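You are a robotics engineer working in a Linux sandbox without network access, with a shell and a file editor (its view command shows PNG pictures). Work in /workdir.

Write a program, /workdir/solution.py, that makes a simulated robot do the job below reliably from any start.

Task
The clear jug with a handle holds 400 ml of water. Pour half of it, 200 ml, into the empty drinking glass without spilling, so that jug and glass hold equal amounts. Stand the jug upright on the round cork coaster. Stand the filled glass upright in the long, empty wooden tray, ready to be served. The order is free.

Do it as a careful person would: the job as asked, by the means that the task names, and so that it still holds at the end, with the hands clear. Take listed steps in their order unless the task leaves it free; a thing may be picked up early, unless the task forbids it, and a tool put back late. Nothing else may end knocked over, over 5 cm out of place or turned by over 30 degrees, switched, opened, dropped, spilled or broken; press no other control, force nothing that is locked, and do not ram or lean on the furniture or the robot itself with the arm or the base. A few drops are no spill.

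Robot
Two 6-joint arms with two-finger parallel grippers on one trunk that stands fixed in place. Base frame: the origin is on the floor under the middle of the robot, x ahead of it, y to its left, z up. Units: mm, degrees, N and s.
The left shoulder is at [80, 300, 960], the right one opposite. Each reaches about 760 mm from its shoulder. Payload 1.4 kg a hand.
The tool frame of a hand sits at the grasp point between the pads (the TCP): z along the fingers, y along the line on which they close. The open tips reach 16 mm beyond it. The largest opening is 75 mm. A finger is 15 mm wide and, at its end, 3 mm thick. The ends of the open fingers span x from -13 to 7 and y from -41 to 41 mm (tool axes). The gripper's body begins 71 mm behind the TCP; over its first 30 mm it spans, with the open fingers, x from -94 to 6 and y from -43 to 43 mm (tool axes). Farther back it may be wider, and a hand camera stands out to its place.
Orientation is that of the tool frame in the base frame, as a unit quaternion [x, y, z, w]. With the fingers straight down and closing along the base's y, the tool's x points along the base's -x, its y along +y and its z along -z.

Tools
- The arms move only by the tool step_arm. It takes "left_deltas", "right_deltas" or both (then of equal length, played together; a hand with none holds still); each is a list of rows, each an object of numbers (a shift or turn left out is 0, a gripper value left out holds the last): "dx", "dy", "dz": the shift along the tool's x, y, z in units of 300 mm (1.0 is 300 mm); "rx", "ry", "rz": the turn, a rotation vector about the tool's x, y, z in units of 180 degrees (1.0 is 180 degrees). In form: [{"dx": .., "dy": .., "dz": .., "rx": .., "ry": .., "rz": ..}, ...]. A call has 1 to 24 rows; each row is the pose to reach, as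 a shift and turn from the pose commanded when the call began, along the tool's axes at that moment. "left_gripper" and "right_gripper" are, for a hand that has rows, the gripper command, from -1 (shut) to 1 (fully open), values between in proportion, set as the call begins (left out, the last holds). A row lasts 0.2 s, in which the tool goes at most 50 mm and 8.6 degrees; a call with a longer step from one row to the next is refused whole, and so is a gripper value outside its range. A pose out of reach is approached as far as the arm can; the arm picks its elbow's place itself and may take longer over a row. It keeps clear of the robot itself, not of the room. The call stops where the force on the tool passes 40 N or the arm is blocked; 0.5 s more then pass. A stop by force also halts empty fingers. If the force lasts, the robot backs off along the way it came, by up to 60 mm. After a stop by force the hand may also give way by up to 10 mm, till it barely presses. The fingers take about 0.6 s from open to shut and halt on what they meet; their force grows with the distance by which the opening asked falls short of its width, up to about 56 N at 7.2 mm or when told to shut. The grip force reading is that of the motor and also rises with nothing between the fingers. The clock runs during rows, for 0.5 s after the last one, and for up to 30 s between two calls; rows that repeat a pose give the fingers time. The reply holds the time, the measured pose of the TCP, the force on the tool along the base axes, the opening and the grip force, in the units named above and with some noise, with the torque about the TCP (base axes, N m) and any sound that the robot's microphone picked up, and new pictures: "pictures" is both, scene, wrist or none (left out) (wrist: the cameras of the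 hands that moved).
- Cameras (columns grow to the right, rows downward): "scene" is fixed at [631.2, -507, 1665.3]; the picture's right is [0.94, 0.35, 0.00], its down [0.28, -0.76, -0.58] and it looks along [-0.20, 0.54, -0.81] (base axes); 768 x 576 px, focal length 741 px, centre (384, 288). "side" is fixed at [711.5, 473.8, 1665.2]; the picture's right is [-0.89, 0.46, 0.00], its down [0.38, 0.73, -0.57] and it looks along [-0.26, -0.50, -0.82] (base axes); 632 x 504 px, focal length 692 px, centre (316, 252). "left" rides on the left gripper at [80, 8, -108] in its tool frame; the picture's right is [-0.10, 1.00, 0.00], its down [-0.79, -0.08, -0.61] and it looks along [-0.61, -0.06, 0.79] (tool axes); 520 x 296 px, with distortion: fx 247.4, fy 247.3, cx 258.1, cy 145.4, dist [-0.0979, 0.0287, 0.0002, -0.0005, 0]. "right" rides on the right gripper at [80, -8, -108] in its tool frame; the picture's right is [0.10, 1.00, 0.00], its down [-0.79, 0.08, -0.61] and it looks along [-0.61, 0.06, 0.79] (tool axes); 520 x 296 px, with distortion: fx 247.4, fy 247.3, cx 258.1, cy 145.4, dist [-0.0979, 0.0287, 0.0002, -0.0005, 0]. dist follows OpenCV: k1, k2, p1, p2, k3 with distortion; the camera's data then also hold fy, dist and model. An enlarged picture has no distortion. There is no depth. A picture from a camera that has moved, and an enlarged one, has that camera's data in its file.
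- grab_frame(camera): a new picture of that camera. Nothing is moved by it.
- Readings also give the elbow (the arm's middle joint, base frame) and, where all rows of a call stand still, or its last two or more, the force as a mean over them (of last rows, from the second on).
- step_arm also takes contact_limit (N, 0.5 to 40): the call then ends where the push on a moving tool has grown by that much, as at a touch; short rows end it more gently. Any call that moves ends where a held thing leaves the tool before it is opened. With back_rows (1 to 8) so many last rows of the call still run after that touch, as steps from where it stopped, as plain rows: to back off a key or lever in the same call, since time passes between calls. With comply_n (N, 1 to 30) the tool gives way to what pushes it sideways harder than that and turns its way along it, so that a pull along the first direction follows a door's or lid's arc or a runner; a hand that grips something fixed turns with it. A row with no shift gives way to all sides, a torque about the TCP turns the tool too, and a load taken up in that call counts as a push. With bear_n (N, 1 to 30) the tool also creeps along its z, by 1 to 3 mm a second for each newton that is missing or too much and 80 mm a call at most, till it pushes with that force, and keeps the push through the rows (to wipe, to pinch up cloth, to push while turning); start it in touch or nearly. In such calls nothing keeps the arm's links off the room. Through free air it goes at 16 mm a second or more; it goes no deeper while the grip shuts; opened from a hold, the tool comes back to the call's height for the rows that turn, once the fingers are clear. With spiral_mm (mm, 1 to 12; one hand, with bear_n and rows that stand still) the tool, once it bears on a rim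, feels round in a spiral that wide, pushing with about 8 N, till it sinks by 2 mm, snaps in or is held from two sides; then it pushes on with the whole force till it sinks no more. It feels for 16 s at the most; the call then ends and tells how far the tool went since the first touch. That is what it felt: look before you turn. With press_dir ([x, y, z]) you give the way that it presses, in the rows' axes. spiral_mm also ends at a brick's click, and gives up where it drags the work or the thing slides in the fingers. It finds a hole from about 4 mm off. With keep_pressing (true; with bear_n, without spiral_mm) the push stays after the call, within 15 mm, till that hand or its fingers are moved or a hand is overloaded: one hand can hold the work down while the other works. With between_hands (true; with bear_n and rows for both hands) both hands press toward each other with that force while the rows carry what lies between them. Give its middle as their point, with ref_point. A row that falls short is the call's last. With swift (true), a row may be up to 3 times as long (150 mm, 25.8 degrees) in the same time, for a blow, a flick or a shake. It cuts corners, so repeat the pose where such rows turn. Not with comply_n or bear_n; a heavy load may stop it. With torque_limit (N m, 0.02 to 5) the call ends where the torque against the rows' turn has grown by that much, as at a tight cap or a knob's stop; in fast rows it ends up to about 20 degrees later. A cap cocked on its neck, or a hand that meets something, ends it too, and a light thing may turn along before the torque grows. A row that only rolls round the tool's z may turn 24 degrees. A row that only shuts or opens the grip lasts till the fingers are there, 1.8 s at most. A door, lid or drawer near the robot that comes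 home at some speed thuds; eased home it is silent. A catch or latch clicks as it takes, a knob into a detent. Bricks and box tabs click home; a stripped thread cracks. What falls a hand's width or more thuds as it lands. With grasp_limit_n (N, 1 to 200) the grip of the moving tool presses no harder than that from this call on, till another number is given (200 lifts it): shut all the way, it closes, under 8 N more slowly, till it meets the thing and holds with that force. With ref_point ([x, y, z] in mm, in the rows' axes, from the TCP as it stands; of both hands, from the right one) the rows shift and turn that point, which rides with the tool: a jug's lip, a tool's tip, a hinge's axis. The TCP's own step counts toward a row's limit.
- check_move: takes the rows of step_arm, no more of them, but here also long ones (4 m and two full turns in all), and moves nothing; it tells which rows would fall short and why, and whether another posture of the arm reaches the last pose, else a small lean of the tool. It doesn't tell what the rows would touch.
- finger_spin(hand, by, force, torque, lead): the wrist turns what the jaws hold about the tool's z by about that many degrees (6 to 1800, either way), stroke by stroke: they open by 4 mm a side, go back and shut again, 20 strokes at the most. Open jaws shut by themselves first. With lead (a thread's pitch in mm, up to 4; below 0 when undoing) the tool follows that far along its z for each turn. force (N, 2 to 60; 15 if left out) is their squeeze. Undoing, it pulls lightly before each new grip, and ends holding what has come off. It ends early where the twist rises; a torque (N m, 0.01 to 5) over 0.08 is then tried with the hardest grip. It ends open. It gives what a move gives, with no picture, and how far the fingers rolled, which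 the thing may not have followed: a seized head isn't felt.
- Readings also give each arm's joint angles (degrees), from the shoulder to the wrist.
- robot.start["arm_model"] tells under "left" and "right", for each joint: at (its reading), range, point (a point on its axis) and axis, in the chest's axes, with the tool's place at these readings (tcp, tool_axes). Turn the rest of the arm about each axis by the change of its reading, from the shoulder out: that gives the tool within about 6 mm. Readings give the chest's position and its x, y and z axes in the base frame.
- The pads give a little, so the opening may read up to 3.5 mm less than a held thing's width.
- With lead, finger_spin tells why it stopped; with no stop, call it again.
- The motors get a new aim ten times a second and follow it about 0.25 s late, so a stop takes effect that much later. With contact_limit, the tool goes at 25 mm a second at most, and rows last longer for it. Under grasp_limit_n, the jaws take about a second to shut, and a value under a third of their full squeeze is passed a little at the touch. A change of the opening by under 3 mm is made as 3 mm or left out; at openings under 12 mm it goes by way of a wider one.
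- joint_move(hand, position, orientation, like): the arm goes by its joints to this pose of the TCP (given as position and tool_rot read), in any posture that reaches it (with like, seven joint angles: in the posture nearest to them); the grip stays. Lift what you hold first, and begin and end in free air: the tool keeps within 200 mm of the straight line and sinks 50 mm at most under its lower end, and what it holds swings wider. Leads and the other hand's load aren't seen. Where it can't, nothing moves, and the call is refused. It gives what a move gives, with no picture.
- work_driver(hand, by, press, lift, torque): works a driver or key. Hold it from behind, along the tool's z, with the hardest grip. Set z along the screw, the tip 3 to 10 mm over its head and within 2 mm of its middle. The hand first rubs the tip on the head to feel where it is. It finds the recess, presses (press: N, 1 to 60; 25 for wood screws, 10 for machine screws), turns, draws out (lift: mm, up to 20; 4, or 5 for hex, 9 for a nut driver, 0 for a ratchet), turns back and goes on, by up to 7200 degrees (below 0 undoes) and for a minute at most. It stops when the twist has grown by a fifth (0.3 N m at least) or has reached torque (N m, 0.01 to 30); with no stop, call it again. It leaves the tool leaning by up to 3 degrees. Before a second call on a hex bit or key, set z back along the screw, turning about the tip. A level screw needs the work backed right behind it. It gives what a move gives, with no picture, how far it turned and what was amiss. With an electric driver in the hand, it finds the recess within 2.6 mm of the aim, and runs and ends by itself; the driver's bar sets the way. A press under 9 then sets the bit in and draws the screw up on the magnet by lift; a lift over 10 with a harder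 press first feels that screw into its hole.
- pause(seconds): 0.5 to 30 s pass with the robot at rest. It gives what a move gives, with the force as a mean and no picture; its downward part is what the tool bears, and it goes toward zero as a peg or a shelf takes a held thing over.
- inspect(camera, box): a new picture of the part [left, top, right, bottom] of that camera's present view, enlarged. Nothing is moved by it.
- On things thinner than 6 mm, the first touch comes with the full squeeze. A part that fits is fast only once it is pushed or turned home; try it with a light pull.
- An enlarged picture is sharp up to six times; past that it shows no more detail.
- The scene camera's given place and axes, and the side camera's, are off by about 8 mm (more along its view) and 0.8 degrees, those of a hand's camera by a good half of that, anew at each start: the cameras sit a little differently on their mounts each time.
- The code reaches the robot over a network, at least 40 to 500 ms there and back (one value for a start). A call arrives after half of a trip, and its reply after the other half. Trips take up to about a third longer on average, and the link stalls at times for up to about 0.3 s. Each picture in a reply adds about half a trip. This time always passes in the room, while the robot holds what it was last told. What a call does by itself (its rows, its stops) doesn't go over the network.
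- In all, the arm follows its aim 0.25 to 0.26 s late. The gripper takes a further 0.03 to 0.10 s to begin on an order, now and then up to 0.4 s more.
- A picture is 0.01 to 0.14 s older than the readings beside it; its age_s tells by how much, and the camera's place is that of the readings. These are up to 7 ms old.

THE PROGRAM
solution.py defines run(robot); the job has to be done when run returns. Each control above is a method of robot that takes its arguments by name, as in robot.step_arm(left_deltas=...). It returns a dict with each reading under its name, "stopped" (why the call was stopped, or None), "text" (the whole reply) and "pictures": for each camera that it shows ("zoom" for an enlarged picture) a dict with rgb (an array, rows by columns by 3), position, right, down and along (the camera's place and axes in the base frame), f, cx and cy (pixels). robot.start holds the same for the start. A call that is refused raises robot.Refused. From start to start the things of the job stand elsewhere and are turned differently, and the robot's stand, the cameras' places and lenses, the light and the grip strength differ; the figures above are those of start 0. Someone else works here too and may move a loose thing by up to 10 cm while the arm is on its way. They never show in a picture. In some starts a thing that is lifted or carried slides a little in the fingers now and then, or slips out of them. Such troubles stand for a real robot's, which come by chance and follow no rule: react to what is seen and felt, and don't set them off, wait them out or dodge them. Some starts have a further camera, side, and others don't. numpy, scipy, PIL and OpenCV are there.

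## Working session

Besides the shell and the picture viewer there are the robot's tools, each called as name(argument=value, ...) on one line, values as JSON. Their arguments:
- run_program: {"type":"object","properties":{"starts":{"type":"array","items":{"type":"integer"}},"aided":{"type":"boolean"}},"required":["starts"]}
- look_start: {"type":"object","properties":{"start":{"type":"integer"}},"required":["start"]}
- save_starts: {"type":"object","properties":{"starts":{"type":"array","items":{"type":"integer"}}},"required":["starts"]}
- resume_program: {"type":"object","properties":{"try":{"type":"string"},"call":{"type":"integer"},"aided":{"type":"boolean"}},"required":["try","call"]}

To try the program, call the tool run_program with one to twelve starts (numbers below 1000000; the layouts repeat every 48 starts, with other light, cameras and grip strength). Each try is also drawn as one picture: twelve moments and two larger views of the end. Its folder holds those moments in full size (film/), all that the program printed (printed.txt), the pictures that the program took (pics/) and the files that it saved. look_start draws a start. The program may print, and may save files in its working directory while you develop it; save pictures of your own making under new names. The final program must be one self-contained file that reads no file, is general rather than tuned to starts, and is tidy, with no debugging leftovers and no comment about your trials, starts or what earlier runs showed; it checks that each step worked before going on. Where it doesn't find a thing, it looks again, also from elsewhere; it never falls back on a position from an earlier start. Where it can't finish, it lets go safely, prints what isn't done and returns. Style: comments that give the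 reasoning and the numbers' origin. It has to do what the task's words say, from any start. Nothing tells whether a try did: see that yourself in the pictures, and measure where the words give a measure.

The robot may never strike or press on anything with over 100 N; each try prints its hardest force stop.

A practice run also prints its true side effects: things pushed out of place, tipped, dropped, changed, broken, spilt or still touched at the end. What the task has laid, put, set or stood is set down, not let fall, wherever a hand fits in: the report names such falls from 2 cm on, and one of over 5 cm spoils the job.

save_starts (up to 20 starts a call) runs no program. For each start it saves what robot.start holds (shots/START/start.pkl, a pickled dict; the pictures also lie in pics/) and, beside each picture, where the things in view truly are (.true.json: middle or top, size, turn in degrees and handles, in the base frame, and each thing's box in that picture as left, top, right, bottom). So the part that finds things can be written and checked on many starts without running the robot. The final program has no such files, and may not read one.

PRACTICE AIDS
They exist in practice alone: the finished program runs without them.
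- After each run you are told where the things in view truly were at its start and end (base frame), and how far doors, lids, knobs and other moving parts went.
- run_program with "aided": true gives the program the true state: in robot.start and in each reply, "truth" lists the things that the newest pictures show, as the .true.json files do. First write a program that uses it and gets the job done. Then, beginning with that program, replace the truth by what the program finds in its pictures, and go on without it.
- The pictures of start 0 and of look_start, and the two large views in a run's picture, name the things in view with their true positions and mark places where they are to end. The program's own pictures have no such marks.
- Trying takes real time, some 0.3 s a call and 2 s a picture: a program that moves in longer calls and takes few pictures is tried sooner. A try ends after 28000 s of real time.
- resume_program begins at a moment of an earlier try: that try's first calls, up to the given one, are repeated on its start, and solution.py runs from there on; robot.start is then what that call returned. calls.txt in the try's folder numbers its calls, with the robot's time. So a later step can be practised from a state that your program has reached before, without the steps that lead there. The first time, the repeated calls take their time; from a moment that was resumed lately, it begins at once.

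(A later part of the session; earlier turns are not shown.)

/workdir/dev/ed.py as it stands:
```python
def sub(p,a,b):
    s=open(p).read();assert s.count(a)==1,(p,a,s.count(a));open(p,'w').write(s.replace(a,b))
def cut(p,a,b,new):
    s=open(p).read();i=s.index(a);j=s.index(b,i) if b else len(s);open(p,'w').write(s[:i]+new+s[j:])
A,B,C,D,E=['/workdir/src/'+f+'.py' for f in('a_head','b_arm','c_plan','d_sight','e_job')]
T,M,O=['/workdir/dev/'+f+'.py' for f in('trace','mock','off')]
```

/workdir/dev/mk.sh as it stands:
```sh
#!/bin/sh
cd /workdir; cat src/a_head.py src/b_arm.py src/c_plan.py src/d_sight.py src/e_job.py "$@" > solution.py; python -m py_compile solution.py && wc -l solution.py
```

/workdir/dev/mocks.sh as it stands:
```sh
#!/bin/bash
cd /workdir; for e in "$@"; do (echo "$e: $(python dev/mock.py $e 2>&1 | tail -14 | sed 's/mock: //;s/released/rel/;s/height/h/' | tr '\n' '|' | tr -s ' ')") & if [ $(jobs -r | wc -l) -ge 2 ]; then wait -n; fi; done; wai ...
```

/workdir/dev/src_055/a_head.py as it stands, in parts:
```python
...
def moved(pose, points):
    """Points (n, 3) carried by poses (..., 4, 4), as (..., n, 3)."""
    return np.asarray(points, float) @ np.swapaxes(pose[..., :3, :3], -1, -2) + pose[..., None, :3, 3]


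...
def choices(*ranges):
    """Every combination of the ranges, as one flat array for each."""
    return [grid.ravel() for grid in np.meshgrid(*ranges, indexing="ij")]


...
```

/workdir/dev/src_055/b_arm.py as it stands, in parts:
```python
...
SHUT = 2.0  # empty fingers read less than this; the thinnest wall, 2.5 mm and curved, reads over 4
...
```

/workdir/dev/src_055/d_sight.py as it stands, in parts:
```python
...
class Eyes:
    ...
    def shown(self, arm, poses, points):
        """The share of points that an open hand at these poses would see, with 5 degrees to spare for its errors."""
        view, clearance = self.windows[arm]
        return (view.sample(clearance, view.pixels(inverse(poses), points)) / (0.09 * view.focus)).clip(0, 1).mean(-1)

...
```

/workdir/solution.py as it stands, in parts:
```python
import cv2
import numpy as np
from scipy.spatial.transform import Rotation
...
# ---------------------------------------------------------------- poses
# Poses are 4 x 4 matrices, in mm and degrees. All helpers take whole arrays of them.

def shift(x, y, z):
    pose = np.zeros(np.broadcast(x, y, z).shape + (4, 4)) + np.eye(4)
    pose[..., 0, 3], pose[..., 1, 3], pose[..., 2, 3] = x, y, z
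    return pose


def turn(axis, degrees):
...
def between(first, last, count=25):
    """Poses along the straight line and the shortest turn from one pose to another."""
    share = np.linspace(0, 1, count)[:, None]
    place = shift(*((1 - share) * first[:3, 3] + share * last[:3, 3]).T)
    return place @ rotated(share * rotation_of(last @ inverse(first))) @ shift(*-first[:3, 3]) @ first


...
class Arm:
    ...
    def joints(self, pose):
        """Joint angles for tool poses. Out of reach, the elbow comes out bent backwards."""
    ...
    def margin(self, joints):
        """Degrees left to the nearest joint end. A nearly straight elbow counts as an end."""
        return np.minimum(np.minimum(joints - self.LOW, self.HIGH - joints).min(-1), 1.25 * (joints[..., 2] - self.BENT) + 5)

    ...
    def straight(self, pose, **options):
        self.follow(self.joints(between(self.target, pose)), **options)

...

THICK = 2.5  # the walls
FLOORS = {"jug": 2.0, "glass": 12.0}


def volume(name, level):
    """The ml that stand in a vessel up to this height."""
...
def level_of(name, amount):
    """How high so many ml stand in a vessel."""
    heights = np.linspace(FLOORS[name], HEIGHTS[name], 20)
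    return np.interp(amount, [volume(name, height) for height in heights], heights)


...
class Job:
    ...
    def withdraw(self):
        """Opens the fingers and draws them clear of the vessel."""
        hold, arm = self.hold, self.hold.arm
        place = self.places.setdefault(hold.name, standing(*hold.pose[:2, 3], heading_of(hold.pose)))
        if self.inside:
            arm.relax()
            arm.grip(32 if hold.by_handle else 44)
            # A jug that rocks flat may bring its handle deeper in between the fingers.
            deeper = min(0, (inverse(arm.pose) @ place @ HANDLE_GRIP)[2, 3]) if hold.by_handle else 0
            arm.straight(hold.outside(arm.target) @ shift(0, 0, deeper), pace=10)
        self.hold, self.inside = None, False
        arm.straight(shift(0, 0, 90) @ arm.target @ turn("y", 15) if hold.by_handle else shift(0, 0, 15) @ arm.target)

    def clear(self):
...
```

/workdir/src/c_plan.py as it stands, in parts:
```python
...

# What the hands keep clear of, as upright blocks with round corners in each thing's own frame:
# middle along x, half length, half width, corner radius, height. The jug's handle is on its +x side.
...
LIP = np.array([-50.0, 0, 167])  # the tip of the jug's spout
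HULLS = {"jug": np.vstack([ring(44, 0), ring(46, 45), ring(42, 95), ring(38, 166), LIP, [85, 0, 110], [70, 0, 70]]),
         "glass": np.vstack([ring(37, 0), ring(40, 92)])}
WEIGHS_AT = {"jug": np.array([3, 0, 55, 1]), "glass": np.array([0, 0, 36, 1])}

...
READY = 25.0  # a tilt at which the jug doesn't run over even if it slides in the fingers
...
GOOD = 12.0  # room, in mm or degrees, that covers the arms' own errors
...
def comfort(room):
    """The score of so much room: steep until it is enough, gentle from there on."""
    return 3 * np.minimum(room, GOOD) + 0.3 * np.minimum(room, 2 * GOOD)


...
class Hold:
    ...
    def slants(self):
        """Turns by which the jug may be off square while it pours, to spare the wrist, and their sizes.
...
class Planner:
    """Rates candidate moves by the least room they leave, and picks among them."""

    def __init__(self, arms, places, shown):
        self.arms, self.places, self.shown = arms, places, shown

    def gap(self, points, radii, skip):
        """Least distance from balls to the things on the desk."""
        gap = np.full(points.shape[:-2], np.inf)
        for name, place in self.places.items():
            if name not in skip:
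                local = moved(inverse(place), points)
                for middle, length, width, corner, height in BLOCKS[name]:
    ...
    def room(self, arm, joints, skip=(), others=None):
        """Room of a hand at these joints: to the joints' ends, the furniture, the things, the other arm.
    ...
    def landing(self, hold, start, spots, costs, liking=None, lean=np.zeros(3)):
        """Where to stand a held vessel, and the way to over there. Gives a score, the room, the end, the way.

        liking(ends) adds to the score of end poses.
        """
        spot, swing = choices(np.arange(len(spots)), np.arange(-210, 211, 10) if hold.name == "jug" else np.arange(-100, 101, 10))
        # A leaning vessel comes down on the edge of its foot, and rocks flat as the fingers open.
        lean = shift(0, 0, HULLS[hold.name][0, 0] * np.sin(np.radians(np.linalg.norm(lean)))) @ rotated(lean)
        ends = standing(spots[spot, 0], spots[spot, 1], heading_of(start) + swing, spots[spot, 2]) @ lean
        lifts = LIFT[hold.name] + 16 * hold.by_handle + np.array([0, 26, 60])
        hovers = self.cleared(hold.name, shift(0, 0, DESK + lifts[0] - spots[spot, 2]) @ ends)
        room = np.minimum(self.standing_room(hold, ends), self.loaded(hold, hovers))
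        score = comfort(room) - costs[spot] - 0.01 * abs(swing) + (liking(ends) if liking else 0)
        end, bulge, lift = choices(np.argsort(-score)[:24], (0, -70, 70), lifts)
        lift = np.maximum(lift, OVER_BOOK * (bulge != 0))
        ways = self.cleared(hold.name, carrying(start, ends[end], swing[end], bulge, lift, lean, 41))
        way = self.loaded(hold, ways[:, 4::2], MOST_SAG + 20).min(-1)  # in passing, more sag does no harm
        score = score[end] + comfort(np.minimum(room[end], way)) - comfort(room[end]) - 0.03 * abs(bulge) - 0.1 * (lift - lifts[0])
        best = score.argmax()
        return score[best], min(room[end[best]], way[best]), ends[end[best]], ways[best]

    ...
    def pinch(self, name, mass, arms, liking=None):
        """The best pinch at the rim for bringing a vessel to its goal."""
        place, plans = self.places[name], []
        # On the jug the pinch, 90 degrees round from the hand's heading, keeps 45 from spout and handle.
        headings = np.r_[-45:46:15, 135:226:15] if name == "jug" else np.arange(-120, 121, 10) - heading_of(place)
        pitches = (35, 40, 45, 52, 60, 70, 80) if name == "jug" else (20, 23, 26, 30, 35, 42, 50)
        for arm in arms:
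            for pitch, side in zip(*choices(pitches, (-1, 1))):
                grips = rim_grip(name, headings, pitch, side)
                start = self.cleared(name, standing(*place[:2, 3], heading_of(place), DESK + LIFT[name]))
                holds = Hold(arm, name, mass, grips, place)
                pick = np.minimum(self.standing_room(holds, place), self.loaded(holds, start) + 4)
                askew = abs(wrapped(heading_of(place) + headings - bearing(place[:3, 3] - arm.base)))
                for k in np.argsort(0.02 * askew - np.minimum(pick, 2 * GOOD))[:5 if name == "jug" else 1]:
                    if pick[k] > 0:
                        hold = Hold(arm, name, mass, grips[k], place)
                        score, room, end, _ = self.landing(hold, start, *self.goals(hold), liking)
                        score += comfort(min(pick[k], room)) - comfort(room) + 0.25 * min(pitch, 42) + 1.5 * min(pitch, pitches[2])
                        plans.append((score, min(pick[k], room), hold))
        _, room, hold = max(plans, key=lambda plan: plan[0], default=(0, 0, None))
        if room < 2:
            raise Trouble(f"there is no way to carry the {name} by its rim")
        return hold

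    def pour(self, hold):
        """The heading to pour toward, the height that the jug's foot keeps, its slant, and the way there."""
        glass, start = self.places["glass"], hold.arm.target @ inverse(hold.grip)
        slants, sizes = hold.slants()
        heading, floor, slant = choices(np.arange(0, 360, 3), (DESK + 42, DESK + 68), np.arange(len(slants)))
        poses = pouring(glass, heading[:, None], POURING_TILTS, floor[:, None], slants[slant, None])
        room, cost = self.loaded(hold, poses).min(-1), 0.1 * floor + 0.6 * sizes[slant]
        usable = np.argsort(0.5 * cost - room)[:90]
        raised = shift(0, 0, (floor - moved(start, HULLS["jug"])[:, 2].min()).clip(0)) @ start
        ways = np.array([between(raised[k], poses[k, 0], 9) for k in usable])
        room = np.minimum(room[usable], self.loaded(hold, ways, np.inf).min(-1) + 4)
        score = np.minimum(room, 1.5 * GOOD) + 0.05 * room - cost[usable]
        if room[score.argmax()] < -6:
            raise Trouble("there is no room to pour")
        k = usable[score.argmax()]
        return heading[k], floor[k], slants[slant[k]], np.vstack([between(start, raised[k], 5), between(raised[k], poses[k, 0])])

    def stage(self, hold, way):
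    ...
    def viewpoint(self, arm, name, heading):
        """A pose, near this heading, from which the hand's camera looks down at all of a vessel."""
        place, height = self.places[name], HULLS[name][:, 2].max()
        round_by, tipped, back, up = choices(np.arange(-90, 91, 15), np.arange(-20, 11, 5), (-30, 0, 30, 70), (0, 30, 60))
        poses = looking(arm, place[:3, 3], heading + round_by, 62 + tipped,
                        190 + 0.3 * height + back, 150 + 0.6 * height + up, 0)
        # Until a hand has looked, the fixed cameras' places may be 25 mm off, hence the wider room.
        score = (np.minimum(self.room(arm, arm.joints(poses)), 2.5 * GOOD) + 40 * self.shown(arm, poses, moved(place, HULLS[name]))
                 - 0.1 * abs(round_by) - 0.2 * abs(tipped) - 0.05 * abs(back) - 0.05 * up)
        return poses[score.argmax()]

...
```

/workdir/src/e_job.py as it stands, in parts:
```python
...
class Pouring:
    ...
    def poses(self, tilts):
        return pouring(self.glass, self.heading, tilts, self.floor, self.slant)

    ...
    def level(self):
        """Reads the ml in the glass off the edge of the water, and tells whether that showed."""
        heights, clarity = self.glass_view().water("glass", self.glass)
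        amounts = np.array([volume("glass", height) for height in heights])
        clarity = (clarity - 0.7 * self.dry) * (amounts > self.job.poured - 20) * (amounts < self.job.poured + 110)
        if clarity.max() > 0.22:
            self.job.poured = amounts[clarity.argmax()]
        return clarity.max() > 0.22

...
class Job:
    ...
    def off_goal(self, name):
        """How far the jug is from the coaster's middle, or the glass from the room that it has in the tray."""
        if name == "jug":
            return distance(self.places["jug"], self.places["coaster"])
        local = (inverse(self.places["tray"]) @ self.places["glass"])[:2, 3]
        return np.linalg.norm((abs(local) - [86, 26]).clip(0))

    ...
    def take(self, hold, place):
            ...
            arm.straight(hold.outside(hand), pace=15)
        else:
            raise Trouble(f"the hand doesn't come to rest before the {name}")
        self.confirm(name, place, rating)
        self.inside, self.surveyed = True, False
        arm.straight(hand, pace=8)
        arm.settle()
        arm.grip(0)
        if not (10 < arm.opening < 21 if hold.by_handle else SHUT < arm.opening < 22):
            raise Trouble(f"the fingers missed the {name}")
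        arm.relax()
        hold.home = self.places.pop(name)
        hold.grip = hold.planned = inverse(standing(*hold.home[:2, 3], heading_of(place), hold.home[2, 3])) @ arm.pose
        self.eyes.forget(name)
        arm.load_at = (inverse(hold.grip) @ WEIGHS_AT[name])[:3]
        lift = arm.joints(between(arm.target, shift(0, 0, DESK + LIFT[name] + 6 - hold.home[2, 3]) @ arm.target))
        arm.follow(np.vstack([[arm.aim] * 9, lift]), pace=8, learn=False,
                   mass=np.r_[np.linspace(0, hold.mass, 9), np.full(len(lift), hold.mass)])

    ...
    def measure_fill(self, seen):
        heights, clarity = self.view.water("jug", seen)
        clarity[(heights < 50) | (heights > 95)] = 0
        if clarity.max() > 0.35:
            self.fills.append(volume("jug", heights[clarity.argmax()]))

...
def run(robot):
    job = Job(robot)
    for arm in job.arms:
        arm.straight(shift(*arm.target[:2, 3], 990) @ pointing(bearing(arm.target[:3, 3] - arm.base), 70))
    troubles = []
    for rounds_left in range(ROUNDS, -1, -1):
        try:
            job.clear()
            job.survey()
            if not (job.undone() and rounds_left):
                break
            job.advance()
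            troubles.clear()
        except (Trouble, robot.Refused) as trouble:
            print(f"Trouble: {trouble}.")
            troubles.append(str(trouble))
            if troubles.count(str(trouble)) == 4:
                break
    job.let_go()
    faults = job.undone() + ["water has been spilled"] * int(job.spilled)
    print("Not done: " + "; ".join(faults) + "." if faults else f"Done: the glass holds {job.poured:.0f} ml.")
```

```bash
cd /workdir/dev; python - <<'E'
exec(open('ed.py').read())
sub(E,'''        arm.straight(shift(0, 0, 90) @ arm.target @ turn("y", 15) if hold.by_handle else shift(0, 0, 15) @ arm.target)
''','''        above = shift(0, 0, 90) @ arm.target @ turn("y", 15) if hold.by_handle else shift(0, 0, 15) @ arm.target
        if arm.margin(arm.joints(between(arm.target, above))).min() > -8:
            arm.straight(above)
''')
sub(A,'import cv2\n','''"""Shares the jug's water with the glass, stands the jug on the coaster and the glass in the tray.

The job goes in rounds. Each begins with the arms parked and a fresh look at the desk, and does the
next thing that is still to do, so a slip or a thing that someone has moved only costs a round.

- Where the right hand can't get at the handle, it carries the jug by the rim to the coaster and
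  stands it there with the handle turned its way.
- It takes the jug by the handle and tips it in little steps, while the left hand's camera watches
  the lip and reads the level in the glass. Then it stands the jug on the coaster.
- The hand that has more room takes the glass by the rim and stands it in the tray.

Things are found by laying their outlines over the pictures. The arms' readings are off by some mm
and degrees, so each grip is lined up by the hand's own camera, and what is held is looked at again
on its way. Lengths are in mm and angles in degrees, in the base frame unless said otherwise.
"""
import cv2
''')
sub(A,"# Poses are 4 x 4 matrices, in mm and degrees. All helpers take whole arrays of them.","# Poses are 4 x 4 matrices. The helpers take whole arrays of them.")
sub(D,'''

THICK = 2.5  # the walls
FLOORS = {"jug": 2.0, "glass": 12.0}
''','''THICK = 2.5  # of the walls
# Heights from which the water counts. They take in the rounding of the floors, and are set so
# that the task's 400 ml stand 69.5 mm high in the jug, as they are seen to, and 200 ml 65 mm in the glass.
FLOORS = {"jug": 2.0, "glass": 12.0}
''')
E
cd ..; dev/mk.sh; python - <<'E'
import re,ast
s=open('/workdir/solution.py').read();t=ast.parse(s)
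names=[n.name for n in ast.walk(t) if isinstance(n,(ast.FunctionDef,ast.ClassDef))]+[x.id for n in t.body if isinstance(n,ast.Assign) for x in ast.walk(n.targets[0]) if isinstance(x,ast.Name)]
print([n for n in names if len(re.findall(r'\b'+n+r'\b',s))<2])
print([a for a in set(re.findall(r'self\.(\w+)',s)) if len(re.findall(r'\.'+a+r'\b',s))<2])
print(max(len(l) for l in s.split('\n')),[(i+1,len(l)) for i,l in enumerate(s.split('\n')) if len(l)>125])
exec(s);print(level_of('jug',400),level_of('glass',200))
print(re.findall(r'.*\b(?:trial|start|run|tried|earlier|test)s?\b.*#.*|.*#.*\b(?:trial|start|run|tried|earlier|test)s?\b.*',s))
E
```

```text
1682 solution.py
[]
['slopped', 'field', 'look', 'take', 'strayed', 'stream', 'STIFFNESS', 'seek', 'measure_fill', 'HAND', 'approach']
131 [(476, 130), (488, 131), (546, 131), (568, 129), (604, 131)]
69.62125438866907 65.06255354960163
["READY = 25.0  # a tilt at which the jug doesn't run over even if it slides in the fingers", "                # Waves lift the water's edge by some ml, and some ml more run while the jug tips back."]
```

```bash
cd /workdir/dev; python - <<'E'
exec(open('ed.py').read())
sub(C,'''        spot, swing = choices(np.arange(len(spots)), np.arange(-210, 211, 10) if hold.name == "jug" else np.arange(-100, 101, 10))
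''','''        most_swing = 210 if hold.name == "jug" else 100  # the jug's handle may have to come right round
        spot, swing = choices(np.arange(len(spots)), np.arange(-most_swing, most_swing + 1, 10))
''')
sub(C,'''        score = score[end] + comfort(np.minimum(room[end], way)) - comfort(room[end]) - 0.03 * abs(bulge) - 0.1 * (lift - lifts[0])
''','''        score = (score[end] + comfort(np.minimum(room[end], way)) - comfort(room[end])
                 - 0.03 * abs(bulge) - 0.1 * (lift - lifts[0]))
''')
sub(C,'''                        score += comfort(min(pick[k], room)) - comfort(room) + 0.25 * min(pitch, 42) + 1.5 * min(pitch, pitches[2])
''','''                        score += comfort(min(pick[k], room)) - comfort(room)
                        score += 0.25 * min(pitch, 42) + 1.5 * min(pitch, pitches[2])  # steep fingers pinch deeper
''')
sub(C,'''        return heading[k], floor[k], slants[slant[k]], np.vstack([between(start, raised[k], 5), between(raised[k], poses[k, 0])])
''','''        way = np.vstack([between(start, raised[k], 5), between(raised[k], poses[k, 0])])
        return heading[k], floor[k], slants[slant[k]], way
''')
sub(C,'''        score = (np.minimum(self.room(arm, arm.joints(poses)), 2.5 * GOOD) + 40 * self.shown(arm, poses, moved(place, HULLS[name]))
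                 - 0.1''','''        room = np.minimum(self.room(arm, arm.joints(poses)), 2.5 * GOOD)
        score = (room + 40 * self.shown(arm, poses, moved(place, HULLS[name]))
                 - 0.1''')
sub(C,'''    """Rates candidate moves by the least room they leave, and picks among them."""''',
'''    """Rates candidate moves by the least room they leave, and picks among them.

    Room comes first. The small weights in the scores settle ties in favour of the plainer move.
    """''')
sub(C,'''# What the hands keep clear of, as upright''','''# The sizes of things and furniture are measured off the pictures.
# What the hands keep clear of, as upright''')
sub(C,'''HULLS = {"jug"''','''# Points on the vessels' outsides, ring by ring from the foot up.
HULLS = {"jug"''')
sub(C,'''WEIGHS_AT = {"jug": np.array([3, 0, 55, 1]), "glass": np.array([0, 0, 36, 1])}''','''WEIGHS_AT = {"jug": np.array([3, 0, 55, 1]), "glass": np.array([0, 0, 36, 1])}  # with water in them''')
sub(C,'''READY = 25.0  # a tilt at which the jug doesn't run over even if it slides in the fingers
POURING_TILTS = np.array([READY, 38, 50, 62, 72, 84])
''','''READY = 25.0  # a tilt at which the jug doesn't run over even if it slides in the fingers
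POURING_TILTS = np.array([READY, 38, 50, 62, 72, 84])  # by its shape, the jug is half empty at 76 degrees
''')
sub(E,'''        if not (10 < arm.opening < 21 if hold.by_handle else SHUT < arm.opening < 22):
''','''        # The handle's bar is 15 mm wide. On a curved wall the flat pads stand some mm wider than it is thick.
        if not (10 < arm.opening < 21 if hold.by_handle else SHUT < arm.opening < 22):
''')
sub(E,'''        lift = arm.joints(between(arm.target,''','''        # The arm first takes up the load where it stands, and lifts a little more for the sag between the pads.
        lift = arm.joints(between(arm.target,''')
sub(E,'''        return np.linalg.norm((abs(local) - [86, 26]).clip(0))''','''        return np.linalg.norm((abs(local) - [86, 26]).clip(0))  # half the tray's floor, less the foot's radius''')
sub(E,'''    job = Job(robot)
    for arm in job.arms:
''','''    job = Job(robot)
    for arm in job.arms:  # up first, 70 mm over the jug's rim, as nothing has been found yet
''')
sub(E,'''            if troubles.count(str(trouble)) == 4:
''','''            if troubles.count(str(trouble)) == 4:  # the same again and again: it won't mend
''')
sub(E,'''        clarity[(heights < 50) | (heights > 95)] = 0
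''','''        clarity[(heights < 50) | (heights > 95)] = 0  # 280 to 540 ml; other rings are its foot and reflections
''')
sub(E,'''        clarity = (clarity - 0.7 * self.dry)''','''        # The level only rises, and by little from one look to the next.
        clarity = (clarity - 0.7 * self.dry)''')
sub(E,'''            self.tilt = tilt, self''','''''') if 0 else None
E
cd ..; dev/mk.sh; dev/mocks.sh "23 230:slip" "8 120:slide:35" "5 100:move:glass:60:-40" "12 245:move:tray:-40:-60" "3 noside" "20 blind:glass" 2>&1 | cut -c1-520
```

```text
1695 solution.py
8 120:slide:35:  rel jug h -6 t 108 call 70 tilt 0| slid 123 jug|Trouble: the jug has turned in the fingers.| rel jug h 0 t 221 call 152 tilt 1| rel jug h 0 t 369 call 288 tilt 0| rel glass h -3 t 446 call 337 tilt 0|Done: the glass holds 197 ml.|end: calls 345 t 460 cpu 94 water 195 spill 0 jug off 13 glass [43. 5.] /tmp/mock14161|
23 230:slip:  rel jug h -1 t 105 call 61 tilt 1| rel jug h -4 t 257 call 206 tilt 0| rel glass h 19 t 303 call 232 tilt 0|Trouble: the left arm stopped: left the tool.| rel glass h -3 t 382 call 282 tilt 0|Done: the glass holds 205 ml.|end: calls 290 t 396 cpu 94 water 203 spill 0 jug off 8 glass [-40. 8.] /tmp/mock14151|
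12 245:move:tray:-40:-60:  rel jug h -2 t 83 call 47 tilt 1| rel jug h -2 t 247 call 206 tilt 1| moved tray| rel glass h -1 t 337 call 267 tilt 0|Done: the glass holds 198 ml.|end: calls 275 t 352 cpu 87 water 193 spill 0 jug off 6 glass [-56. 1.] /tmp/mock14187|
5 100:move:glass:60:-40:  rel jug h -3 t 103 call 63 tilt 0| moved glass| rel jug h -5 t 205 call 122 tilt 0| rel jug h -7 t 384 call 286 tilt 1| rel glass h -3 t 468 call 338 tilt 0|Done: the glass holds 200 ml.|end: calls 346 t 484 cpu 141 water 200 spill 0 jug off 9 glass [-60. 24.] /tmp/mock14178|
3 noside:  rel jug h -4 t 103 call 55 tilt 0| rel jug h 0 t 255 call 194 tilt 1| rel glass h -2 t 337 call 249 tilt 0|Done: the glass holds 198 ml.|end: calls 255 t 349 cpu 67 water 194 spill 0 jug off 1 glass [58. 2.] /tmp/mock14205|
20 blind:glass:  rel jug h -5 t 103 call 63 tilt 1| rel jug h 0 t 278 call 219 tilt 1| rel jug h -3 t 378 call 278 tilt 1| rel glass h -3 t 476 call 347 tilt 0|Done: the glass holds 199 ml.|end: calls 382 t 518 cpu 168 water 197 spill 0 jug off 15 glass [-77. 17.] /tmp/mock14218|
```

```bash
cd /workdir; cp solution.py dev/final_060.py; cp -r src dev/src_060; tail -22 solution.py
```

```text
def run(robot):
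    job = Job(robot)
    for arm in job.arms:  # up first, 70 mm over the jug's rim, as nothing has been found yet
        arm.straight(shift(*arm.target[:2, 3], 990) @ pointing(bearing(arm.target[:3, 3] - arm.base), 70))
    troubles = []
    for rounds_left in range(ROUNDS, -1, -1):
        try:
            job.clear()
            job.survey()
            if not (job.undone() and rounds_left):
                break
            job.advance()
            troubles.clear()
        except (Trouble, robot.Refused) as trouble:
            print(f"Trouble: {trouble}.")
            troubles.append(str(trouble))
            if troubles.count(str(trouble)) == 4:  # the same again and again: it won't mend
                break
    job.let_go()
    faults = job.undone() + ["water has been spilled"] * int(job.spilled)
    print("Not done: " + "; ".join(faults) + "." if faults else f"Done: the glass holds {job.poured:.0f} ml.")
```

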